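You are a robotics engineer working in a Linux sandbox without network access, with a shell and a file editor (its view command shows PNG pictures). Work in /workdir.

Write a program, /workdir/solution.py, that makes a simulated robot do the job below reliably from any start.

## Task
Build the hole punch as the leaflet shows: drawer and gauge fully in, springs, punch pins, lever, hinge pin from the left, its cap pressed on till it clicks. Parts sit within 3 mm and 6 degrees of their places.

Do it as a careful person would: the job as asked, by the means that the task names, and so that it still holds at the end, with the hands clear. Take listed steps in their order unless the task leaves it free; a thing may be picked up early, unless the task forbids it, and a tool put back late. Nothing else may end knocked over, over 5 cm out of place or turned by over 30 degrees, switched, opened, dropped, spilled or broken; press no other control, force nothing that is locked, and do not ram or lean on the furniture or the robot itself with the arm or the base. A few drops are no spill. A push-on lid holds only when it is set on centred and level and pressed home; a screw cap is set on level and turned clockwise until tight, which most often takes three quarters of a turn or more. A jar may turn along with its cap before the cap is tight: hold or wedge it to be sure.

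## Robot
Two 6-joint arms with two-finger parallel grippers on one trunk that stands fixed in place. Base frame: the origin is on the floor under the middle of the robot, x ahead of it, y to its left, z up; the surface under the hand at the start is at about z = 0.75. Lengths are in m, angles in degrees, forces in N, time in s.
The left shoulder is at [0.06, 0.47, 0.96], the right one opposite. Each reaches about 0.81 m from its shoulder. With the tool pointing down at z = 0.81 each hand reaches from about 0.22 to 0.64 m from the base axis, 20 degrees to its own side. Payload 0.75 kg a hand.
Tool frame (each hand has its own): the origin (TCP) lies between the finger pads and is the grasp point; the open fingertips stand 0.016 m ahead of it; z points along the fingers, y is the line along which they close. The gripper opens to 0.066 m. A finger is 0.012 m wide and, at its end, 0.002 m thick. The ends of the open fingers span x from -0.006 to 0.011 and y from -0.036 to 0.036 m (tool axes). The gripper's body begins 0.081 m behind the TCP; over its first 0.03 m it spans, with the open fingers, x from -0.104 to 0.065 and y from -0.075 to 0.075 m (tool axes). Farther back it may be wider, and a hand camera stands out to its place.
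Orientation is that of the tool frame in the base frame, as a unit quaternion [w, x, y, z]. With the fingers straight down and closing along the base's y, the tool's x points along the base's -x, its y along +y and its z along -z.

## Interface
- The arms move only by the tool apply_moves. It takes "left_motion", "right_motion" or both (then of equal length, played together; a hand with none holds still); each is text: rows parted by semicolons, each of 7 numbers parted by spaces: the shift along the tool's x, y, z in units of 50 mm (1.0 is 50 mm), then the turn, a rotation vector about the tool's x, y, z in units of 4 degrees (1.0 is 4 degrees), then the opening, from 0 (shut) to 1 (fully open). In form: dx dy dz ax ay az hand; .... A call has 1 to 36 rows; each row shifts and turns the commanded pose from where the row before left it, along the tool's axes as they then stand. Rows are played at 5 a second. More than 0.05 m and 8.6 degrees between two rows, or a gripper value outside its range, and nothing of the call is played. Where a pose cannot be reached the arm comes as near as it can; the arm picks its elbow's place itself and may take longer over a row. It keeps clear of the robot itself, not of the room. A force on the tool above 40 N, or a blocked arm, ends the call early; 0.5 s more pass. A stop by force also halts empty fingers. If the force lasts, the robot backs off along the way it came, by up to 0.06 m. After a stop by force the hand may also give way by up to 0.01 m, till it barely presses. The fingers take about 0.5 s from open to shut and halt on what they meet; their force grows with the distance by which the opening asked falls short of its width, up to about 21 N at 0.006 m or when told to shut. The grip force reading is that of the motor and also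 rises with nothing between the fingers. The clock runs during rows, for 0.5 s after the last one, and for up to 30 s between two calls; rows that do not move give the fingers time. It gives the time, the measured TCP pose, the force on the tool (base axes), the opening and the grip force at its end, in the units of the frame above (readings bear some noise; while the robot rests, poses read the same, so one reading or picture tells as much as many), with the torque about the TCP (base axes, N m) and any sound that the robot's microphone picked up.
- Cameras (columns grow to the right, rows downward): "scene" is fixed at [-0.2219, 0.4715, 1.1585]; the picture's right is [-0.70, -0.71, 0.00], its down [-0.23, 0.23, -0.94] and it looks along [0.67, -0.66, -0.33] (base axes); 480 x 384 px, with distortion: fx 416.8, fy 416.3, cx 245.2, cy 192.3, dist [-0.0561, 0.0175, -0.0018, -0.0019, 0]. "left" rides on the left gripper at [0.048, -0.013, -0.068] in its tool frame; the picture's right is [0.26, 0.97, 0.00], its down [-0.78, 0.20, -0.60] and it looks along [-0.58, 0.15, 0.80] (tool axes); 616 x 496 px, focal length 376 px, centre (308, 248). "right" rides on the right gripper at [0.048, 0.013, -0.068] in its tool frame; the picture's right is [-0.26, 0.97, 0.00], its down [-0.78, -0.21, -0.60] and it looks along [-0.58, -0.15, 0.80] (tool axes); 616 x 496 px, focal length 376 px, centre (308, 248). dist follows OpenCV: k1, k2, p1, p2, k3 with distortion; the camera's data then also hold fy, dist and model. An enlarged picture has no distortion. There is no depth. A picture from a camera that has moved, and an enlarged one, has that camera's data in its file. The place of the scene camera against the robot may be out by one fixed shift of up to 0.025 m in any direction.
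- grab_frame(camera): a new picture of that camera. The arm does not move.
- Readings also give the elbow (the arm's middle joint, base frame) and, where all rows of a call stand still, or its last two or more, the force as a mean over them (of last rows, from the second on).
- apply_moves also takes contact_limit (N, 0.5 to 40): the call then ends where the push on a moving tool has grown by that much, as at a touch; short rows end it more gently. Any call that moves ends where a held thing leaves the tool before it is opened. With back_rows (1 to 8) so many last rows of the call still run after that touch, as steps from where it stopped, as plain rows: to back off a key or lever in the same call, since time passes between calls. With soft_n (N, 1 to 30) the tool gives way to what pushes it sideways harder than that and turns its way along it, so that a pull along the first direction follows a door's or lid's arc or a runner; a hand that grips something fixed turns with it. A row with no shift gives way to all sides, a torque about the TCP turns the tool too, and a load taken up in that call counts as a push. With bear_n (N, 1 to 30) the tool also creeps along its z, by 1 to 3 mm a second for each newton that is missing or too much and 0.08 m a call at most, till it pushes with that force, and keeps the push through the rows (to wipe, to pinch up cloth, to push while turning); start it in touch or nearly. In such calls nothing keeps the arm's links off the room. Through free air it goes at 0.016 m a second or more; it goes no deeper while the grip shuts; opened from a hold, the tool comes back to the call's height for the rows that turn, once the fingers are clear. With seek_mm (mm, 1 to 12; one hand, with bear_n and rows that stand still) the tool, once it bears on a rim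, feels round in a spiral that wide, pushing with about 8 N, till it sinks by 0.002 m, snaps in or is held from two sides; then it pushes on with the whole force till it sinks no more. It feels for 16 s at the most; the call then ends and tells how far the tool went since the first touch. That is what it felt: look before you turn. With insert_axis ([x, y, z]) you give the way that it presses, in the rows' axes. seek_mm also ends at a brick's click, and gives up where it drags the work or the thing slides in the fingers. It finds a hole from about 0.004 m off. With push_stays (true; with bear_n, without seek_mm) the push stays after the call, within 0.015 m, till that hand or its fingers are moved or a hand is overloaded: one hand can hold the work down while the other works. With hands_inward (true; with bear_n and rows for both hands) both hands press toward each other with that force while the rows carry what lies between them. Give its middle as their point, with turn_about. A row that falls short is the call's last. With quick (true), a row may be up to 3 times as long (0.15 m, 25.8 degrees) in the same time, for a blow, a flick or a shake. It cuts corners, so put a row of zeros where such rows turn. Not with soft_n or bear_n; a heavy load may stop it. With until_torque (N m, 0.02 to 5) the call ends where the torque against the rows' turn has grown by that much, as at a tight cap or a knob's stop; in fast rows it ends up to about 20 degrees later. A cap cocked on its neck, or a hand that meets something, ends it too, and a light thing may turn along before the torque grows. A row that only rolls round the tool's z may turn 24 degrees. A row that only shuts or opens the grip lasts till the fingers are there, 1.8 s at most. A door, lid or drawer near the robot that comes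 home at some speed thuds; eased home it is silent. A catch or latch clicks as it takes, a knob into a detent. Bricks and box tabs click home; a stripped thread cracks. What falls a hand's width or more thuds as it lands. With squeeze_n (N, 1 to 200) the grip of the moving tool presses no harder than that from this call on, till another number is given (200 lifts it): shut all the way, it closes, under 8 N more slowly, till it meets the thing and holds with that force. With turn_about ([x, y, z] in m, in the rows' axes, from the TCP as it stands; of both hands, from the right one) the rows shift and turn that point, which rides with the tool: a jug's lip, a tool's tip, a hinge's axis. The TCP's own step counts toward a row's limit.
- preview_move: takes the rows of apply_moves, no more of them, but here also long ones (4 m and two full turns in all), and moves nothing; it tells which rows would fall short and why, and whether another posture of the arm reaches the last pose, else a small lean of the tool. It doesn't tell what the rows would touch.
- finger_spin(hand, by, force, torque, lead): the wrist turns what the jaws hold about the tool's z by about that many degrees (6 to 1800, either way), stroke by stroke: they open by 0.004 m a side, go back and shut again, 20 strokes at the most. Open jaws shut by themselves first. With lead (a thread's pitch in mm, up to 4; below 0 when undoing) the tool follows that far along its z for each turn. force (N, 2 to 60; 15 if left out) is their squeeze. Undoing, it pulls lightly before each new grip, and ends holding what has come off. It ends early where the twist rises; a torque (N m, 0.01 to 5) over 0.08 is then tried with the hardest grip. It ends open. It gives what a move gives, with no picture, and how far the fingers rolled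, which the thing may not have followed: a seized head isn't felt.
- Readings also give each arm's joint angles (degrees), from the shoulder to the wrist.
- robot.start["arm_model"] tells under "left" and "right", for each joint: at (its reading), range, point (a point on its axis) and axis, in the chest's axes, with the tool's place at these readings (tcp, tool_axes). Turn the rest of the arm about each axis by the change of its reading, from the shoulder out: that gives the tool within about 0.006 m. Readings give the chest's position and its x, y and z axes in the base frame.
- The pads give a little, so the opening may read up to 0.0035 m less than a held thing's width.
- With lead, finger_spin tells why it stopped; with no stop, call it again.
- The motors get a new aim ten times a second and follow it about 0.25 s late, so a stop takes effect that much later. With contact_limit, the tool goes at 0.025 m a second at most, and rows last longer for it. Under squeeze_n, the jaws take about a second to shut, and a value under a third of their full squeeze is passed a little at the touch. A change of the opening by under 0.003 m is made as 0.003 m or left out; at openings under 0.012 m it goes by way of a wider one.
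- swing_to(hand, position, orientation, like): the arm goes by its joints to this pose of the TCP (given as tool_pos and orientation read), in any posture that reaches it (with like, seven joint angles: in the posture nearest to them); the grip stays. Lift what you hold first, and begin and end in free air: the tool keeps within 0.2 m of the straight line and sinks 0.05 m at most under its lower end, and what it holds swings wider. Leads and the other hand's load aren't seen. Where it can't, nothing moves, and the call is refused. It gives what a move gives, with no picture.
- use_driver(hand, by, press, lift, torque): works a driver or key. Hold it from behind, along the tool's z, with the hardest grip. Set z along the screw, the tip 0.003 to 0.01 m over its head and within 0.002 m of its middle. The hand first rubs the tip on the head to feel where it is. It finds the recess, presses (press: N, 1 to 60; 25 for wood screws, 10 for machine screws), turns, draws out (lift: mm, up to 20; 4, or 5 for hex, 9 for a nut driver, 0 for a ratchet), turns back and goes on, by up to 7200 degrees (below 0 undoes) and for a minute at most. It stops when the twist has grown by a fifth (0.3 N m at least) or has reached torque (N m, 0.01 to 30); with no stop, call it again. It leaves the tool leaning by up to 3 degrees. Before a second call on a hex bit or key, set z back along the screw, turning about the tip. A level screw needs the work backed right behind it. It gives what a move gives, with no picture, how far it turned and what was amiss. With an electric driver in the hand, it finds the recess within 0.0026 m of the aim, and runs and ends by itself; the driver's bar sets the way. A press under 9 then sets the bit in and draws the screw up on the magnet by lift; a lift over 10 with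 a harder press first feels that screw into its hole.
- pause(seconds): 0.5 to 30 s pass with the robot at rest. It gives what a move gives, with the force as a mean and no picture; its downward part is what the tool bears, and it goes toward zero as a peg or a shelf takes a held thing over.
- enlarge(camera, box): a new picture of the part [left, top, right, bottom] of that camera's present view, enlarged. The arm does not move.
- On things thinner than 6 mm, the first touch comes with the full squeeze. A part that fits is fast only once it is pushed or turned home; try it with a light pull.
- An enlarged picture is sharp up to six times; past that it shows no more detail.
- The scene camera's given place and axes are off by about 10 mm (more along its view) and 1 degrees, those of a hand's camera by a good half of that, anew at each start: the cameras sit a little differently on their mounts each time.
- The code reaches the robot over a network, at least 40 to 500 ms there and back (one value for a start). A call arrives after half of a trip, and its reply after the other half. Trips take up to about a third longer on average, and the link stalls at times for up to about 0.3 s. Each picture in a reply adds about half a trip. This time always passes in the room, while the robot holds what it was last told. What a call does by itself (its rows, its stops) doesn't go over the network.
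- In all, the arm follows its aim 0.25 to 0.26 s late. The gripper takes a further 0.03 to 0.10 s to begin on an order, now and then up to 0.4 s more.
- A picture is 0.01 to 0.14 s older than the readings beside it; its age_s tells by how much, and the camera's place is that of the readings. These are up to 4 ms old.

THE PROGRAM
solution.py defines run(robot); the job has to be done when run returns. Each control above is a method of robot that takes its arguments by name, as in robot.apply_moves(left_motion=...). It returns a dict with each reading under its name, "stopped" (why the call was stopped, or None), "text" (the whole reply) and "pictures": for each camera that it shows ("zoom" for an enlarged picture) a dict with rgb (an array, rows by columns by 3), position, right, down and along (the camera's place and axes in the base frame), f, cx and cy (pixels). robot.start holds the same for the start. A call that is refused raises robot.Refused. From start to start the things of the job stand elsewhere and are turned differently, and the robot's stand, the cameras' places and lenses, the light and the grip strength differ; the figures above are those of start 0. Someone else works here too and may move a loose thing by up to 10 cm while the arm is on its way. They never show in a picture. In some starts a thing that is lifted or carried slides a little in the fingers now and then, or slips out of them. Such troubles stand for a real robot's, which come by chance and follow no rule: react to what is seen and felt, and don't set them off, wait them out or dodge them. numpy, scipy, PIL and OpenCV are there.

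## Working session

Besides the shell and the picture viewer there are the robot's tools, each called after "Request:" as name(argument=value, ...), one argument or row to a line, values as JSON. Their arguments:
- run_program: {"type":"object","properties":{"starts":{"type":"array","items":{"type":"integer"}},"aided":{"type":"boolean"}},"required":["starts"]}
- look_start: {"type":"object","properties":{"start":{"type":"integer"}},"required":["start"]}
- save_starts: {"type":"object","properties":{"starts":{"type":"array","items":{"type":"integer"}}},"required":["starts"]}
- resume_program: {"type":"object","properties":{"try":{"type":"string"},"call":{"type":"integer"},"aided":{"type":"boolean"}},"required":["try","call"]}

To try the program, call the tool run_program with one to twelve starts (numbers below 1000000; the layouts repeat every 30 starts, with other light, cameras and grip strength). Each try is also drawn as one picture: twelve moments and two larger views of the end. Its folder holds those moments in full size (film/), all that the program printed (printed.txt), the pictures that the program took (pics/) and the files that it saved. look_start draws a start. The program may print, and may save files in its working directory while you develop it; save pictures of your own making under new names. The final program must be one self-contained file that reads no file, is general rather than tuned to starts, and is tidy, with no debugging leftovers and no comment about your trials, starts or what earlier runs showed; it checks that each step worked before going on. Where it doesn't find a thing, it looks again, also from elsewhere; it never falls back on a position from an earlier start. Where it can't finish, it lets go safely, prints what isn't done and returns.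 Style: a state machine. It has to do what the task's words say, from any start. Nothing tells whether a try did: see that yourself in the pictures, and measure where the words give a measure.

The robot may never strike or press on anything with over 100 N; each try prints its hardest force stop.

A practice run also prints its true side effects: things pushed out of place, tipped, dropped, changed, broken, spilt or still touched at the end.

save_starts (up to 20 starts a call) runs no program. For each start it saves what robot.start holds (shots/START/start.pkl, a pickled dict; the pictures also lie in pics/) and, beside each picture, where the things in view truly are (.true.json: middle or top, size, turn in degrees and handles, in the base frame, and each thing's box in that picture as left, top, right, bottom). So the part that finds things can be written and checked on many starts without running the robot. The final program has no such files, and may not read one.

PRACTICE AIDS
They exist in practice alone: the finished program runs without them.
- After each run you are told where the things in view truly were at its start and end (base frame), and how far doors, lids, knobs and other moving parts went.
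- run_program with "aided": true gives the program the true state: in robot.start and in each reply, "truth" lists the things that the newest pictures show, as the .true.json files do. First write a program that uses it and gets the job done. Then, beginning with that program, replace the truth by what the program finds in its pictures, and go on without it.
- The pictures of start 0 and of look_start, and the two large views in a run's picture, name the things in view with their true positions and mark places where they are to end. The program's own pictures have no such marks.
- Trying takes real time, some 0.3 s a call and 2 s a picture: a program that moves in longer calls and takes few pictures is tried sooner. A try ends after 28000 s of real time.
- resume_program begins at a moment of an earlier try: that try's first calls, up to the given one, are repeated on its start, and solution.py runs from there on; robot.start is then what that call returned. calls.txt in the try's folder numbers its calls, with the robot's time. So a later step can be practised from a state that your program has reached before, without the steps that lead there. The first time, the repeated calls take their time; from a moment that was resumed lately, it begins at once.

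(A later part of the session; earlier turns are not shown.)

```bash
cd /workdir; cat src/d_vision.py src/e_kinematics.py src/f_belief.py
```

```text
# ---------------------------------------------------------------- pictures and fitting

class View:
    """One picture with the camera's pose and the things that may stand in the way."""

    def __init__(self, picture, camera=None):
        self.rgb = picture["rgb"]
        self.f, self.centre = picture["f"], np.array([picture["cx"], picture["cy"]]) - 0.5
        self.size = np.array(self.rgb.shape[1::-1])
        self.camera = camera
        self.screens, self.hands = [], []
        self.smooth = cv2.GaussianBlur(np.sqrt(self.rgb.astype(np.float32) + 12) * 20, (0, 0), 0.8)
        slope = np.linalg.norm(self.smooth[::4, 2::4] - self.smooth[::4, :-2:4], axis=2) / 2
        self.grain = max(0.7, np.median(slope[slope > 0.05]))

    def project(self, points):
        """Pixels of points in the camera's frame."""
        return points[..., :2] / np.maximum(points[..., 2:], 1e-3) * self.f + self.centre

    def pixels(self, points):
        return self.project(apply(inverse(self.camera), points))

    def within(self, pixels, margin=3):
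        return ((pixels > margin) & (pixels < self.size - 1 - margin)).all(-1)

    def on_plane(self, pixels, height):
        """Where the rays through the pixels meet a level plane."""
        rays = np.insert((np.asarray(pixels, float) - self.centre) / self.f, 2, 1, axis=-1) @ self.camera[:3, :3].T
        return self.camera[:3, 3] + rays * (height - self.camera[2, 3]) / np.minimum(rays[..., 2:], -1e-3)

    def sample(self, pixels):
        flat = pixels.reshape(len(pixels), -1, 2).astype(np.float32)
        values = cv2.remap(self.smooth, flat, None, cv2.INTER_LINEAR, borderMode=cv2.BORDER_REPLICATE)
        return values.reshape(pixels.shape[:-1] + (3,))

    def hidden(self, points):
        hidden = np.zeros(len(points), bool)
        for shape, place, swell in self.screens if len(points) else []:
            back = inverse(place)
            hidden |= shape.hides(apply(back, self.camera[:3, 3]), apply(back, points), swell)
        return hidden

    def contrast(self, pixels, normals, reach):
        """Edge strength, in units of the grain, along the normals at each pixel from -reach to reach."""
        across = np.arange(-reach - 1, reach + 2)[None, :, None, None] * normals[:, None, None]
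        along = np.array([-1.5, 0, 1.5])[None, None, :, None] * (normals[:, ::-1] * [1, -1])[:, None, None]
        profile = self.sample(pixels[:, None, None] + across + along).mean(2)
        return np.linalg.norm(profile[:, 2:] - profile[:, :-2], axis=2) / 2 / self.grain


class Edges:
    """The edge samples of a shape that one view shows, and how they move with the shape's pose."""

    def __init__(self, view, shape, place, step=5.0, most=450):
        relative = inverse(view.camera) @ place
        eye = inverse(relative)[:3, 3]
        index, points, probes, outline = shape.edges_facing(eye)
        local = apply(relative, points)
        pixels = view.project(local)
        run = view.project(local + shape.tangent[index] @ relative[:3, :3].T * shape.spacing) - pixels
        length = np.linalg.norm(run, axis=1) * view.within(pixels) * (local[:, 2] > 0.02)
        step = max(step, length.sum() / (2.5 * most))
        keep = np.flatnonzero(shape.rank[index] < length / step)
        keep = keep[~shape.hides(eye, probes[keep])]
        keep = keep[~view.hidden(apply(place, probes[keep]))]
        if len(keep) > most:
            keep = keep[np.linspace(0, len(keep) - 1, most).astype(int)]
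        self.view, self.count = view, len(keep)
        self.index, self.points, self.pixels, self.outline = index[keep], points[keep], pixels[keep], outline[keep]
        self.normals = unit(run[keep])[:, ::-1] * [1, -1]
        local = local[keep]
        inward = -(self.normals * local[:, :2]).sum(1) / local[:, 2]
        self.gradient = np.c_[self.normals, inward] * view.f / local[:, 2:] @ relative[:3, :3]
        self.jacobian = np.c_[self.gradient, np.cross(self.points, self.gradient)]

    def peaks(self, reach):
        """Offsets and merits of the picture's edges along each sample's normal."""
        strength = self.view.contrast(self.pixels, self.normals, reach + 1)
        before, here, after = strength[:, :-2], strength[:, 1:-1], strength[:, 2:]
        peak = (here >= before) & (here > after) & (here > 1.6)
        rival = cv2.dilate(strength.astype(np.float32), np.ones((1, 7), np.uint8))[:, 1:-1]
        offsets = np.arange(-reach, reach + 1) + peak * 0.5 * (before - after) / np.minimum(before - 2 * here + after, -1e-6)
        return offsets, peak * (here ** 2 / (here ** 2 + 12)) * (here / (rival + 1e-6))


def nearest_peaks(offsets, merits, expected, width):
    """The best edge near each expected offset, and its merit less the distance."""
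    worth = merits * np.exp(-0.5 * ((offsets - expected[:, None]) / width) ** 2)
    best = worth.argmax(1)
    rows = np.arange(len(best))
    return offsets[rows, best], worth[rows, best]


class Fit:
    """A pose found in pictures: how sure it is, and which share of the expected edges was there."""

    def __init__(self, place, covariance, support=0.0, count=0):
        self.pose, self.covariance, self.support, self.count = place, covariance, support, count


def gather_edges(sights, place, reach, most=450):
    groups = [Edges(view, shape, place, most=most // len(sights) + 40) for view, shape in sights]
    groups = [group for group in groups if group.count]
    if sum(group.count for group in groups) < 6:
        return None
    offsets, merits = (np.vstack(part) for part in zip(*(group.peaks(reach) for group in groups)))
    return np.vstack([group.jacobian for group in groups]), offsets, merits


def best_start(jacobian, offsets, merits, covariance, tries):
    """Lets many poses drawn from the covariance slide onto the edges, and gives the best one's step."""
    reach = offsets.shape[1] // 2
    grid = np.arange(-reach, reach + 1)
    values, vectors = np.linalg.eigh(covariance)
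    root = vectors * np.sqrt(np.maximum(values, 1e-18))
    basis = jacobian @ root
    draws = np.random.default_rng(0).normal(size=(tries, 6)) * np.linspace(0, 1.5, tries)[:, None] ** 0.5
    rows = np.arange(len(basis))
    for width in (reach / 4 + 1, reach / 8 + 1, 1.5, 1.0):
        worth = merits[:, None, :] * np.exp(-0.5 * ((offsets[:, None, :] - grid[None, :, None]) / width) ** 2)
        aim, weight = np.take_along_axis(offsets, worth.argmax(2), 1), worth.max(2)
        for _ in range(3):
            shift = draws @ basis.T
            cell = np.clip(np.round(shift).astype(int) + reach, 0, 2 * reach)
            w = weight[rows, cell] * (np.abs(shift) < reach + 1)
            normal = np.einsum("kn,ni,nj->kij", w, basis, basis, optimize=True) / (4 * width ** 2) + np.eye(6)
            draws = np.linalg.solve(normal, ((w * aim[rows, cell]) @ basis / (4 * width ** 2))[..., None])[..., 0]
    shift = draws @ basis.T
    cell = np.clip(np.round(shift).astype(int) + reach, 0, 2 * reach)
    score = (weight[rows, cell] * (np.abs(shift) < reach + 1)).sum(1) - (draws ** 2).sum(1) * (0.3 + len(rows) / 300)
    return root @ draws[score.argmax()]


def fit_shape(sights, guess, covariance, start=None, scatter=None):
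    """Fits a shape's edges to its views, held to the guess by the covariance of its step."""
    place, scatter = guess if start is None else start, covariance if scatter is None else scatter
    stiffness = np.linalg.inv(covariance)
    found = gather_edges(sights, place, 1, 100)
    if found is None:
        return Fit(guess, covariance)
    wander = np.percentile(np.sqrt(np.einsum("ni,ij,nj->n", found[0], scatter, found[0])), 80)
    if wander > 1:
        found = gather_edges(sights, place, int(np.clip(2.5 * wander, 5, 40)), 200) or found
        place = stepped(place, best_start(*found, scatter, int(np.clip(25 * wander, 40, 200))))
    for width in (2.5, 1.5, 1.0):
        found = gather_edges(sights, place, 6)
        if found is None:
            return Fit(guess, covariance)
        jacobian, offsets, merits = found
        step, pull = np.zeros(6), difference(guess, place)
        for _ in range(5):
            aim, weight = nearest_peaks(offsets, merits, jacobian @ step, width)
            weighted = jacobian * (weight / (3 * width ** 2))[:, None]
            normal = weighted.T @ jacobian + stiffness
            step = np.linalg.solve(normal, weighted.T @ aim - stiffness @ pull)
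        place = stepped(place, step)
    support = nearest_peaks(offsets, merits, jacobian @ step, 1.3)[1].mean()
    return Fit(place, np.linalg.inv(normal), support, len(jacobian))


class Evidence:
    """For each pixel and edge direction, how much it speaks for a new thing's edge being there."""
    BINS = 8

    def __init__(self, view, known, slack):
        dx, dy = (cv2.Sobel(view.smooth, cv2.CV_32F, i, 1 - i, scale=1 / 8) for i in (1, 0))
        xx, yy, xy = (dx * dx).sum(2), (dy * dy).sum(2), (dx * dy).sum(2)
        angle = 0.5 * np.arctan2(2 * xy, xx - yy)
        strength = np.sqrt((xx + yy + np.hypot(xx - yy, 2 * xy)) / 2) / np.float32(view.grain)
        grid = np.dstack(np.meshgrid(*(np.arange(n, dtype=np.float32) for n in view.size)))
        across = np.dstack([np.cos(angle), np.sin(angle)])
        for side in (-1, 1):
            strength_beside = cv2.remap(strength, grid + side * across, None, cv2.INTER_LINEAR)
            angle[strength < strength_beside] = np.nan
        merit = (strength > 1.6) * strength ** 2 / (strength ** 2 + 12)
        blind = np.zeros((self.BINS,) + merit.shape, np.uint8)
        for shape, place in known:
            edges = Edges(view, shape, place, 2.0, 4000)
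            column, row = np.round(edges.pixels).astype(int).T
            for shift in (-0.5, 0.5):
                blind[self.bin_of(edges.normals, shift), row, column] = 1
        covered = self.cover(view)
        disc = cv2.getStructuringElement(cv2.MORPH_ELLIPSE, (2 * slack + 1,) * 2)
        self.view, self.maps = view, np.zeros(blind.shape, np.float32)
        for k in range(self.BINS):
            unknown = ~(cv2.dilate(blind[k], np.ones((5, 5), np.uint8)) | covered).astype(bool)
            mine = (merit * unknown * (np.cos(2 * (angle - k * np.pi / self.BINS)) > 0.8)).astype(np.float32)
            near = cv2.GaussianBlur(cv2.dilate(mine, disc), (0, 0), 0.3 + slack / 3)
            self.maps[k] = (near - np.maximum(0.25, cv2.blur(near, (41, 41)))) * unknown
        self.maps[:, [0, -1]] = self.maps[:, :, [0, -1]] = 0

    @staticmethod
    def cover(view):
        covered = np.zeros(view.size[::-1], np.uint8)
        for shape, place, _ in view.hands:
            for corners in shape.pieces:
                local = apply(inverse(view.camera) @ place, corners)
                if (local[:, 2] > 0.005).sum() > 2:
                    pixels = np.clip(view.project(local[local[:, 2] > 0.005]), -9999, 9999).astype(np.int32)
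                    cv2.fillConvexPoly(covered, cv2.convexHull(pixels), 1)
        return cv2.dilate(covered, np.ones((9, 9), np.uint8))

    def bin_of(self, normals, shift=0.0):
        return np.round(np.arctan2(normals[:, 1], normals[:, 0]) / np.pi * self.BINS + shift).astype(int) % self.BINS

    def scores(self, shape, place, shifts):
        """The mean evidence along the shape's edges, for the pose shifted in many ways."""
        view = self.view
        relative = inverse(view.camera) @ place
        if not view.within(view.project(apply(relative, shape.middle)), -60):
            return np.zeros(len(shifts))
        points, tangents = shape.sketch(inverse(relative)[:3, 3])
        local = apply(relative, points)
        run = view.project(local + tangents @ relative[:3, :3].T * MM) - view.project(local)
        spots = local.astype(np.float32).T[:, None] + (shifts @ view.camera[:3, :3]).astype(np.float32).T[:, :, None]
        scale = np.float32(view.f) / np.maximum(spots[2], 0.01)
        column, row = (np.clip(spots[k] * scale + np.float32(view.centre[k] + 0.5), 0, view.size[k] - 1).astype(np.int32) for k in (0, 1))
        return self.maps.ravel()[(self.bin_of(run[:, ::-1] * [1, -1]) * view.size[1] + row) * view.size[0] + column].mean(1)


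def search(evidences, shape, rests, yaws, region, step, count=6):
    """The best poses of a shape that rests within a region of the board, given as spans of x and y."""
    cells = np.arange(-7, 8) * step
    shifts = np.array([(x, y, 0) for x in cells for y in cells])
    tiles = itertools.product(*(np.arange(low + 7 * step, high + 7 * step, 15 * step) for low, high in region))
    found = []
    for tile, rest, yaw in itertools.product(list(tiles), rests, yaws):
        place = pose([*tile, 0], turn(Z * yaw * DEG)) @ rest
        scores = sum(evidence.scores(shape, place, shifts) for evidence in evidences)
        found.append((scores.max(), moved(place, shifts[scores.argmax()])))
    best = []
    for score, place in sorted(found, key=lambda entry: -entry[0])[:400]:
        ends = apply(place, shape.corners)
        if len(best) < count and all(np.abs(ends - apply(other, shape.corners)).max() > 4 * step for _, other in best):
            best.append((score, place))
    return best


def fit_fingers(sights, guess, covariance):
    """Searches for the fingers in views of several openings, all round where they are expected."""
    cells = np.arange(-14, 15) * MM
    shifts = np.array(list(itertools.product(cells, cells, cells * 2))) @ sights[0][0].camera[:3, :3].T
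    scores = sum(Evidence(view, [], 3).scores(shape, guess, shifts) for view, shape in sights)
    fits = []
    for _ in range(8):
        shift = shifts[scores.argmax()]
        scores[np.linalg.norm(shifts - shift, axis=1) < 3.5 * MM] = -np.inf
        fits.append(fit_shape(sights, guess, covariance, moved(guess, shift), spread(1.0, 0.7)))
    return max(fits, key=lambda fit: fit.support)


# ---------------------------------------------------------------- kinematics of one arm

UPPER_ARM, FOREARM, WRIST_TO_TCP = 0.30585, 0.3, 0.1997
ELBOW_KINK = 11.27 * DEG
JOINT_LOW = np.array([-170, -100, 24, -170, 10, -171]) * DEG
JOINT_HIGH = np.array([170, 67, 174, 170, 121, 171]) * DEG


def turns(axis, angles):
    """Rotation matrices about a coordinate axis for an array of angles."""
    k = skew(axis)
    return np.eye(3) + np.sin(angles)[..., None, None] * k + (1 - np.cos(angles))[..., None, None] * (k @ k)


def chain(joints):
    """Elbow, wrist and tool pose, from the shoulder, for any array of joint angles."""
    q = np.moveaxis(np.asarray(joints), -1, 0)
    swivel = turns(Z, q[0])
    elbow = (swivel @ turns(Y, q[1] + ELBOW_KINK))[..., 2] * UPPER_ARM
    forearm = swivel @ turns(Y, q[1] + q[2])
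    wrist = elbow + forearm[..., 2] * FOREARM
    tool = np.zeros(q.shape[1:] + (4, 4))
    tool[..., :3, :3] = forearm @ turns(Z, q[3]) @ turns(Y, q[4]) @ turns(Z, q[5])
    tool[..., :3, 3] = wrist + tool[..., :3, 2] * WRIST_TO_TCP
    tool[..., 3, 3] = 1
    return elbow, wrist, tool


def forward(joints):
    return chain(joints)[2]


def backward(tool):
    """Joint angles, elbow up, for any array of tool poses from the shoulder."""
    wrist = tool[..., :3, 3] - tool[..., :3, 2] * WRIST_TO_TCP
    swivel = np.arctan2(wrist[..., 1], wrist[..., 0])
    span = np.linalg.norm(wrist, axis=-1)
    bend = np.arccos(np.clip((span ** 2 - UPPER_ARM ** 2 - FOREARM ** 2) / (2 * UPPER_ARM * FOREARM), -1, 1))
    upper = np.arccos(wrist[..., 2] / span) - np.arctan2(FOREARM * np.sin(bend), UPPER_ARM + FOREARM * np.cos(bend))
    hand = np.swapaxes(turns(Z, swivel) @ turns(Y, upper + bend), -1, -2) @ tool[..., :3, :3]
    return np.stack([swivel, upper - ELBOW_KINK, bend + ELBOW_KINK, np.arctan2(hand[..., 1, 2], hand[..., 0, 2]),
                     np.arccos(np.clip(hand[..., 2, 2], -1, 1)), np.arctan2(hand[..., 2, 1], -hand[..., 2, 0])], -1)


def joint_twists(joints):
    """How each joint moves the tool, as columns of steps along the tool's axes."""
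    nudged = forward(joints + np.vstack([np.zeros(6), np.eye(6) * 1e-6]))
    return np.array([difference(nudged[0], tool) for tool in nudged[1:]]).T / 1e-6


def joint_margin(joints):
    """Degrees left to the nearest joint limit."""
    return np.minimum(joints - JOINT_LOW, JOINT_HIGH - joints).min(-1) / DEG


def sag_and_friction(joints):
    """How far each joint's aim has to lead to bear the arm's weight, and to overcome its friction."""
    elbow, wrist, tool = chain(joints)
    upper, fore, hand = ((p[..., 0] * np.cos(joints[..., 0]) + p[..., 1] * np.sin(joints[..., 0]))
                         for p in (elbow, wrist, tool[..., :3, 3]))
    on_shoulder = 7.75 * upper + 8.25 * fore + 4.5 * hand
    on_elbow = on_shoulder - 20.5 * upper
    sag, friction = np.zeros(joints.shape), np.zeros(joints.shape) + [0.29, 0.15, 0.38, 0.15, 0.15, 0.27]
    sag[..., 1], sag[..., 2], sag[..., 4] = -0.13 - 0.133 * on_shoulder, -0.146 * on_elbow, -0.06
    friction[..., 1] += 0.079 * on_shoulder
    return sag * DEG, friction * DEG


# ---------------------------------------------------------------- what is known about all poses

class Belief:
    """A Kalman filter over a tree of poses. The root is the parts board, its origin under the punch."""

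    def __init__(self):
        self.local, self.parent, self.slot = {}, {}, {}
        self.offsets, self.readings = {}, {}
        self.covariance = np.zeros((0, 0))

    def put(self, name, parent, local, covariance):
        """Enters a pose, or starts it afresh."""
        if name not in self.slot:
            self.slot[name] = slice(len(self.covariance), len(self.covariance) + 6)
            self.covariance = np.pad(self.covariance, (0, 6))
        self.local[name], self.parent[name] = local, parent
        slot = self.slot[name]
        self.covariance[slot], self.covariance[:, slot] = 0, 0
        self.covariance[slot, slot] = covariance

    def put_arm(self, hand, shoulder, joints, mount):
        self.put(f"{hand} shoulder", "stand", shoulder, spread(4, 0.7))
        self.put(f"{hand} joints", f"{hand} shoulder", forward(joints), np.diag((np.array([2, 2, 2, 4, 4, 4]) * DEG) ** 2))
        self.put(hand, f"{hand} joints", np.eye(4), PLAY)
        self.put(f"{hand} camera", hand, mount, spread([4, 4, 8], 0.7))
        self.offsets[f"{hand} joints"], self.readings[f"{hand} joints"] = np.zeros(6), joints

    def read_joints(self, hand, joints):
        """Follows an arm. What the readings miss fades and grows anew as the joints travel."""
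        name, slot = f"{hand} joints", self.slot[hand]
        kept = np.exp(-np.linalg.norm(joints - self.readings[name]) / PLAY_SPAN)
        self.readings[name], self.local[name] = joints, forward(joints + self.offsets[name])
        self.local[hand] = between(np.eye(4), self.local[hand], kept)
        self.covariance[slot] *= kept
        self.covariance[:, slot] *= kept
        self.loosen(hand, PLAY * (1 - kept ** 2))

    def loosen(self, name, covariance):
        self.covariance[self.slot[name], self.slot[name]] += covariance

    def world(self, name):
        return np.eye(4) if name is None else self.world(self.parent[name]) @ self.local[name]

    def joints_for(self, hand, tool):
        """The joint readings at which the tool truly has this pose; takes arrays of poses too."""
        return backward(inverse(self.world(f"{hand} shoulder")) @ tool @ inverse(self.local[hand])) - self.offsets[f"{hand} joints"]

    def tool_at(self, hand, joints):
        return self.world(f"{hand} shoulder") @ forward(joints + self.offsets[f"{hand} joints"]) @ self.local[hand]

    def _sway(self, name, seen_from):
        """How a pose moves, along its own axes and against another one, with each unknown."""
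        sway, back = np.zeros((6, len(self.covariance))), inverse(self.world(name))
        for link, sign in ((name, 1), (seen_from, -1)):
            while link is not None:
                twists = joint_twists(self.readings[link] + self.offsets[link]) if link in self.offsets else np.eye(6)
                sway[:, self.slot[link]] += sign * lever_of(back @ self.world(link)) @ twists
                link = self.parent[link]
        return sway

    def doubt(self, name, seen_from=None):
        sway = self._sway(name, seen_from)
        return sway @ self.covariance @ sway.T

    def correct(self, name, seen_from, place, covariance, prior):
        """Takes in a pose and its covariance that were found, against another pose, from that prior."""
        sway, weight = self._sway(name, seen_from), np.linalg.inv(prior)
        gain = self.covariance @ sway.T @ weight
        relative = inverse(self.world(seen_from)) @ place
        slack = (np.eye(6) - sway @ gain) @ difference(self.world(name), place)
        for share in (0, 1, 1):
            step = gain @ (difference(self.world(name), self.world(seen_from) @ relative) - share * slack)
            for link, slot in self.slot.items():
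                if link in self.offsets:
                    self.offsets[link] = self.offsets[link] + step[slot]
                    self.local[link] = forward(self.readings[link] + self.offsets[link])
                else:
                    self.local[link] = stepped(self.local[link], step[slot])
        self.covariance -= gain @ (prior - covariance) @ gain.T
        self.covariance = (self.covariance + self.covariance.T) / 2

    def assume(self, name, seen_from, place, covariance):
        """Takes in what follows from a touch: the pose is there, within that covariance."""
        prior = self.doubt(name, seen_from) + spread(0.01, 0.01)
        trust = prior @ np.linalg.inv(prior + covariance)
        now = self.world(name)
        self.correct(name, seen_from, stepped(now, trust @ difference(now, place)), prior - trust @ prior, prior)

    def attach(self, name, parent):
        """From now on the pose rides with another one."""
        change, slot = np.eye(len(self.covariance)), self.slot[name]
        change[slot] = self._sway(name, parent)
        self.local[name], self.parent[name] = inverse(self.world(parent)) @ self.world(name), parent
        self.covariance = change @ self.covariance @ change.T


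PLAY, PLAY_SPAN = spread(0.9, 0.25), 30 * DEG
```

```bash
cd /workdir; cat src/g_arm.py src/h_scene.py
```

```text
# ---------------------------------------------------------------- moving the arms

FULL_GAP = 0.066
CAMERA_PLACES = {"left": (0.048, -0.013, -0.068), "right": (0.048, 0.013, -0.068)}
STIFFNESS = np.array([70, 230, 200, 10, 50, 10])


def pose_from(position, quaternion):
    return pose(position, Rotation.from_quat(np.roll(quaternion, -1)).as_matrix())


def camera_pose(picture):
    return pose(picture["position"], Rotation.from_matrix(np.c_[picture["right"], picture["down"], picture["along"]]).as_matrix())


class Arm:
    """One arm's readings, and the aim that its rows have built up."""

    def __init__(self, start, hand):
        self.hand = hand
        self.shoulder = pose(np.add(start["chest position"], start["arm_model"][hand]["point"][1]))
        self.misread, self.drag = np.zeros(3), np.ones(6)
        self.read(start)
        self.aim, self.opening = self.joints, self.gap
        self.mount = pose(CAMERA_PLACES[hand], self.told[:3, :3].T @ camera_pose(start["pictures"][hand])[:3, :3])

    def read(self, reply):
        self.told = pose_from(reply[f"{self.hand}_tool_pos"], reply[f"{self.hand}_orientation"])
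        self.joints = backward(inverse(self.shoulder) @ moved(self.told, self.misread))
        self.gap, self.force = reply[f"{self.hand}_finger_gap"], np.array(reply[f"{self.hand}_force"])

    def read_camera(self, picture):
        """A picture tells the pose more finely than the readings, which are brought into line with it."""
        tool = camera_pose(picture) @ inverse(self.mount)
        self.joints = backward(inverse(self.shoulder) @ tool)
        self.misread += 0.4 * np.clip(tool[:3, 3] - self.told[:3, 3] - self.misread, -MM, MM)

    def lead(self, joints):
        sag, friction = sag_and_friction(joints)
        return sag, friction * self.drag

    def resting_aim(self, joints=None):
        joints = self.joints if joints is None else joints
        return joints + self.lead(joints)[0]

    def sliding_aims(self, path):
        """Aims that carry the joints along a path against weight and friction."""
        padded = np.vstack([self.joints, self.joints, path, path[-1]])
        way = np.tanh((padded[3:] - padded[:-3]) / (0.04 * DEG))
        sag, friction = self.lead(path)
        aims = path + sag + friction * way
        return np.vstack([aims, aims[-1], aims[-1], aims[-1]]), way[-1]

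    def learn(self, target, way):
        """Where a free move has ended tells where the robot's aim truly lies, and how strong the friction is."""
        short = target - self.joints
        self.aim = self.aim - 0.35 * short / max(1, np.abs(short).max() / (2 * DEG))
        sliding = np.clip(short, -0.3 * DEG, 0.3 * DEG) * (np.abs(way) > 0.9)
        self.drag = np.clip(self.drag + 0.05 * sliding * way / self.lead(target)[1], 0.6, 1.7)

    def rows(self, aims, openings):
        rows = []
        for aim, opening in zip(aims, openings):
            step = difference(forward(self.aim), forward(aim))
            numbers = np.r_[step[:3] / 0.05, step[3:] / (4 * DEG), np.clip(opening / FULL_GAP, 0, 1)]
            rows.append(" ".join(f"{number:.6f}" for number in numbers))
            self.aim, self.opening = aim, opening
        return ";".join(rows)


def timed(path, pace):
    """Spreads a path of joint angles over rows, easing in and out; pace is a share of the top speed."""
    tools = forward(path)
    steps = np.array([size_of(difference(a, b)) for a, b in zip(tools, tools[1:])])
    cost = np.maximum((steps / [42, 7]).max(1), np.abs(np.diff(path, axis=0)).max(1) / (9 * DEG)) / pace
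    clock = np.r_[0, np.cumsum(cost + 1e-9)]
    count = int(np.ceil(clock[-1])) + 2
    speed = np.minimum(1, np.minimum(np.arange(count) + 1, count - np.arange(count)) / 3 + 0.17)
    times = np.cumsum(speed) / speed.sum() * clock[-1]
    return np.array([np.interp(times, clock, column) for column in path.T]).T


class Mover:
    """Sends rows to the robot and keeps the belief in step with the readings."""

    def __init__(self, robot, belief):
        self.robot, self.belief = robot, belief
        self.arms = {hand: Arm(robot.start, hand) for hand in HANDS}
        self.clicked = False

    def take(self, reply):
        for hand, arm in self.arms.items():
            arm.read(reply)
            self.belief.read_joints(hand, arm.joints)
        return self.listen(reply)

    def listen(self, reply):
        sounds = " ".join(line for line in reply["text"].splitlines() if line.startswith("heard"))
        self.clicked = self.clicked or "snap" in sounds or "click" in sounds
        return reply

    def anchor(self, hand):
        """Sets the robot's aim outright to where the arm stands, so that the rows count from a known pose."""
        arm = self.arms[hand]
        arm.aim = arm.resting_aim()
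        aim = arm.shoulder @ forward(arm.aim)
        try:
            self.take(self.robot.swing_to(hand=hand, position=aim[:3, 3].tolist(),
                                          orientation=np.roll(Rotation.from_matrix(aim[:3, :3]).as_quat(), 1).tolist()))
        except self.robot.Refused:
            pass

    def play(self, aims, openings=None):
        """Plays aims for one or both hands. Gives the reason if the robot stopped short."""
        count = max(len(a) for a in aims.values())
        for first in range(0, count, 36):
            index = np.arange(first, min(count, first + 36))
            motion = {}
            for hand, mine in aims.items():
                opening = np.atleast_1d((openings or {}).get(hand, self.arms[hand].opening))
                motion[f"{hand}_motion"] = self.arms[hand].rows(np.take(mine, index, 0, mode="clip"), np.take(opening, index, mode="clip"))
            reply = self.take(self.robot.apply_moves(**motion))
            reason = reply["stopped"] or next((key for key in reply if "out of reach" in key), None)
            if reason:
                for hand in aims:
                    self.anchor(hand)
                return reason
        return None

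    def follow(self, hand, path, pace=1.0, opening=None, free=True):
        """Moves along a path of joint angles and comes to rest at its end."""
        arm = self.arms[hand]
        path = timed(np.vstack([arm.joints, path]), pace)
        aims, way = arm.sliding_aims(path)
        reason = self.play({hand: np.vstack([aims, arm.resting_aim(path[-1])])}, None if opening is None else {hand: opening})
        if free and not reason:
            arm.learn(path[-1], way)
        return reason

    def line_to(self, hand, tool, start=None):
        """Joint angles along the straight way to a pose of the tool."""
        start = self.belief.world(hand) if start is None else start
        step = difference(start, tool)
        count = int(max(size_of(step)) / 10) + 1
        return self.belief.joints_for(hand, np.array([stepped(start, step * (k + 1) / count) for k in range(count)]))

    def glide(self, hand, tool, pace=0.3, opening=None, free=True):
        return self.follow(hand, self.line_to(hand, tool), pace, opening, free)

    def settle(self, hand, tool, within, point=Grip.PINCH, pace=0.15):
        """Brings a point of the tool to its place within so many millimetres, as far as the readings tell."""
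        for _ in range(3):
            shift, angle = size_of(difference(self.belief.world(hand) @ pose(point), tool @ pose(point)))
            reason = (shift > within or angle > within) and self.glide(hand, tool, pace)
            if reason:
                return reason
        return None

    def set_opening(self, hand, opening, rows=1):
        """Opens or shuts the fingers, over several rows for a gentle touch."""
        arm = self.arms[hand]
        openings = np.linspace(min(arm.opening, arm.gap + 0.006), opening, rows + 1)[1:]
        return self.play({hand: [arm.aim] * (rows + 4)}, {hand: openings})


# ---------------------------------------------------------------- the things on the board, and looking at them

def other(hand):
    return HANDS[hand == "left"]


def lying_doubt(place, shift_mm, yaw_deg, lift_mm=0.3, tip_deg=0.4):
    """Covariance of the pose of a thing that rests on something level."""
    return spread([shift_mm, shift_mm, lift_mm], [tip_deg, tip_deg, yaw_deg], pose(rotation=place[:3, :3].T))


class Scene:
    """The things whose places are known, the room they take, and the pictures that keep them up to date."""
    MODEL_ERROR = spread(0.12, 0.12)

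    def __init__(self, robot):
        self.robot, self.belief = robot, Belief()
        self.mover = Mover(robot, self.belief)
        self.arms = self.mover.arms
        self.shapes, self.last_seen = {None: BOARD}, {}
        self.lenses = {hand: View(robot.start["pictures"][hand]) for hand in HANDS}
        stand = inverse(pose([0.37, -0.04, 0.762]))
        self.belief.put("stand", None, stand, spread([70, 100, 6], [0.3, 0.3, 4], inverse(stand)))
        for hand, arm in self.arms.items():
            self.belief.put_arm(hand, arm.shoulder, arm.joints, arm.mount)

    def enter(self, name, shape, place, covariance):
        self.shapes[name] = shape
        self.belief.put(name, None, place, covariance)

    def forget(self, name):
        if self.shapes.pop(name, None):
            self.last_seen[name] = self.belief.world(name)[:3, 3]

    def swap(self, a, b):
        """Lets two parts that are alike change names."""
        for table in (self.belief.local, self.belief.parent, self.belief.slot):
            table[a], table[b] = table[b], table[a]

    def held_by(self, hand):
        return next((name for name in self.shapes if name and self.belief.parent[name] == hand), None)

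    def hand_shape(self, hand, gap=None):
        return make_fingers(round((self.arms[hand].gap if gap is None else gap) / MM), True)

    def free_hands(self):
        return [hand for hand in HANDS if not self.held_by(hand)]

    def showing(self, name):
        """Some points on a part where it is not inside another thing."""
        points = apply(self.belief.world(name), self.shapes[name].feelers)
        outside = np.all([shape.distance(apply(inverse(place), points)) > 0.5 * MM for shape, place in self.things([None, name])], 0)
        if self.belief.parent[name] == "base":
            local = apply(inverse(self.belief.world("base")), points)
            outside &= np.abs(local[:, 1]) > 0.057 if SEATS[name].push else True
        points = points[outside] if outside.any() else points
        return points[::len(points) // 60 + 1]

    def faces(self, hand, points):
        """Whether a hand's camera has the points in its picture, and near enough."""
        local = apply(inverse(self.belief.world(f"{hand} camera")), points.mean(0))
        return 0.03 < local[2] < 0.4 and self.lenses[hand].within(self.lenses[hand].project(local))

    def things(self, but=()):
        return [(shape, self.belief.world(name)) for name, shape in self.shapes.items() if name not in but]

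    def picture(self, hand, points=None, margin=0.012):
        """A picture from a hand's camera; enlarged on the points, if there are any."""
        camera, arm = f"{hand} camera", self.arms[hand]
        if points is None:
            picture = self.mover.listen(self.robot.grab_frame(camera=hand))["pictures"][hand]
        else:
            picture = self.mover.listen(self.robot.enlarge(camera=hand, box=self._box(hand, points, margin)))["pictures"]["zoom"]
        arm.read_camera(picture)
        self.belief.read_joints(hand, arm.joints)
        view = View(picture, self.belief.world(camera))
        view.hand, view.wide = hand, points is None
        return view

    def _box(self, hand, points, margin):
        lens = self.lenses[hand]
        local = apply(inverse(self.belief.world(f"{hand} camera")), np.atleast_2d(points))
        pixels, full = lens.project(local), lens.size
        need = np.ptp(pixels, axis=0) + 2 * margin * lens.f / max(local[:, 2].min(), 0.05)
        size = full * np.clip((need / full).max(), 1 / 5, 0.98)
        corner = np.clip((pixels.min(0) + pixels.max(0) - size) / 2, 0, full - size)
        return [int(round(number)) for number in np.r_[corner, corner + size]]

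    def shows(self, hand, cameras, points):
        """How well each camera pose shows each point, past the open fingers."""
        view = self.lenses[hand]
        view.camera, view.hands = self.belief.local[f"{hand} camera"], [(make_fingers(66), np.eye(4), 0)]
        free = cv2.erode(1 - Evidence.cover(view), np.ones((41, 41), np.uint8), borderValue=0)
        local = np.einsum("kni,kij->knj", points - cameras[:, None, :3, 3], cameras[:, :3, :3])
        column, row = np.moveaxis(np.clip(view.project(local), 0, view.size - 1).astype(int), -1, 0)
        return free[row, column] * np.clip((0.5 - np.linalg.norm(local, axis=2)) / 0.2, 0, 1)

    def stage(self, view):
        """Gives a new view the present poses of its camera and of the hands."""
        hand, world = view.hand, self.belief.world
        view.camera = world(f"{hand} camera")
        gap = self.arms[hand].gap + 0.002 * (self.held_by(hand) is not None)
        view.hands = [(make_fingers(round(gap / MM, 1)), world(hand), 0.7 * MM), (self.hand_shape(other(hand)), world(other(hand)), 1.5 * MM)]

    def screen(self, view, but):
        view.screens = view.hands + [(shape, place, 0.0) for shape, place in self.things(but)]

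    def _surprise(self, view, name):
        """Which pose may be much farther off than thought, by how much, and where to start looking for it."""
        place = self.belief.world(name)
        if name is None:
            return view.hand, spread(4, 1.2), []
        if self.belief.parent[name] in HANDS:
            pinch = inverse(self.belief.local[name]) @ pose(Grip.PINCH)
            swings = [place @ pinch @ pose(rotation=turn(Y * angle * DEG)) @ inverse(pinch) for angle in (8, -8, 16, -16, 25, -25)]
            return name, spread([3, 0.4, 3], [1.5, 8, 1.5], pinch), swings
        if self.belief.parent[name] == "base":
            middle = pose(apply(inverse(place), self.showing(name).mean(0)))
            return name, spread(3.5, 6, middle), [moved(place, 0.006 * way) for way in (X, -X, Y, -Y, Z)]
        shifts = [moved(place, 0.008 * np.array([np.cos(angle), np.sin(angle), 0])) for angle in np.arange(6) * 60 * DEG]
        return name, lying_doubt(place, 5, 5, *((0.3, 0.5) if name == "base" else (1.5, 4))), shifts

    def measure(self, view, name):
        """Fits a thing in a new view and, if enough of its edges are there, takes that into the belief."""
        belief, camera = self.belief, f"{view.hand} camera"
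        self.stage(view)
        self.screen(view, [name])
        sights, guess = [(view, self.shapes[name])], belief.world(name)
        prior = belief.doubt(name, camera) + self.MODEL_ERROR
        fit = fit_shape(sights, guess, prior)
        if fit.support < 0.8 and fit.count > 25 and (name or view.wide):
            link, looser, starts = self._surprise(view, name)
            belief.loosen(link, looser)
            wide_prior = belief.doubt(name, camera) + self.MODEL_ERROR
            rival = fit_shape(sights, guess, wide_prior)
            for start in starts if max(fit.support, rival.support) < 0.58 and fit.count > 80 else []:
                rival = max(rival, fit_shape(sights, guess, wide_prior, start, wide_prior / 4), key=lambda it: it.support * (it.count > 60))
            if rival.support > max(fit.support + 0.07 + 12 / fit.count, 0.5) and rival.count > 0.7 * fit.count:
                fit, prior = rival, wide_prior
            else:
                belief.loosen(link, -looser)
        fit.taken = fit.support > 0.4 and fit.count > 15
        if fit.taken:
            belief.correct(name, camera, fit.pose, fit.covariance, prior)
            self.stage(view)
        return fit

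    def prefers(self, view, name, place):
        """Takes another pose for a part if the view speaks clearly for it."""
        self.screen(view, [name])
        old, new = (fit_shape([(view, self.shapes[name])], it, lying_doubt(it, 1.5, 2)) for it in (self.belief.world(name), place))
        if new.support < old.support + 0.04:
            return False
        self.belief.put(name, None, new.pose, lying_doubt(new.pose, 1, 2))
        return True

    def look(self, hand, names=(), points=None, margin=0.012):
        """Takes a picture and measures the board, the punch's base and the named things in it."""
        view = self.picture(hand, points, margin)
        view.fits = {name: self.measure(view, name) for name in dict.fromkeys((None, "base", *names)) if name in self.shapes}
        return view

    def find_board(self, hand):
        """Searches a picture for the board with the base on it."""
        view, camera = self.picture(hand), f"{hand} camera"
        self.stage(view)
        view.screens = view.hands
        shape = Shape().add(BOARD).add(BASE).finish(1.0)
        core = Shape().box((-75, 75), (-85, 85), (0, 1)).add(BASE).finish(1.0)
        prior = self.belief.doubt(None, camera) + self.MODEL_ERROR
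        region = [(-span, span) for span in np.minimum(2.5 * np.sqrt(np.diag(prior)[:2]), 0.2)]
        starts = search([Evidence(view, [], 4)], core, [np.eye(4)], np.arange(-15, 16, 5), region, 4 * MM, 5)
        fits = [fit_shape([(view, core)], np.eye(4), prior, start, spread(6, 3)) for _, start in starts]
        fit = max(fits, key=lambda fit: fit.support * min(fit.count, 300))
        fit = fit_shape([(view, shape)], np.eye(4), prior, fit.pose, fit.covariance * 9)
        if fit.support < 0.35 or fit.count < 100:
            return False
        self.belief.correct(None, camera, fit.pose, fit.covariance, prior)
        if "base" not in self.shapes:
            self.enter("base", BASE, np.eye(4), lying_doubt(np.eye(4), 1.5, 1.0, 0.1, 0.05))
        return True

    def find_fingers(self, hand):
        """Finds how the camera sits on its hand, from the fingers at several openings."""
        sights = []
        for opening in (0.02, 0.04, FULL_GAP):
            self.mover.set_opening(hand, opening)
            sights.append((self.picture(hand), make_fingers(round(self.arms[hand].gap / MM, 1))))
        camera = f"{hand} camera"
        for view, _ in sights:
            view.camera = self.belief.world(camera)
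        guess, prior = self.belief.world(hand), self.belief.doubt(hand, camera) + spread(0.1, 0.1)
        fit = fit_fingers(sights, guess, prior)
        if fit.support > 0.5:
            self.belief.correct(hand, camera, fit.pose, fit.covariance, prior)
        return fit.support > 0.5

    def clearance(self, hand, tool, gap=None, load=None, but=(), within=0.03):
        """Least distance of a hand, and of a load given as shape and pose in the tool, from everything else."""
        bodies = [(self.hand_shape(hand, gap), tool)] + ([(load[0], tool @ load[1])] if load else [])
        things = self.things((*but, self.held_by(hand) or "")) + [(LEAFLET, np.eye(4)), (TABLE, np.eye(4))]
        gaps = [shape.gap_to(body, inverse(place) @ where, within) for shape, place in things for body, where in bodies]
        return min(gaps)

    def arm_clearance(self, hand, joints, other_joints=None):
        """Least distance from the other arm, were this one to stand at these joint angles."""
        other_joints = self.arms[other(hand)].joints if other_joints is None else other_joints
        limbs = []
        for name, angles in ((hand, joints), (other(hand), other_joints)):
            elbow, wrist, tool = chain(angles)
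            limbs.append(apply(self.arms[name].shoulder, np.vstack([np.linspace(elbow, wrist, 7), apply(tool, [[0, 0, -0.15]])])))
        links = np.linalg.norm(limbs[0][:, None] - limbs[1], axis=2).min() - 0.11
        relative = inverse(self.belief.tool_at(hand, joints)) @ self.belief.tool_at(other(hand), other_joints)
        return min(links, self.hand_shape(hand).gap_to(self.hand_shape(other(hand)), relative, 0.05))
```

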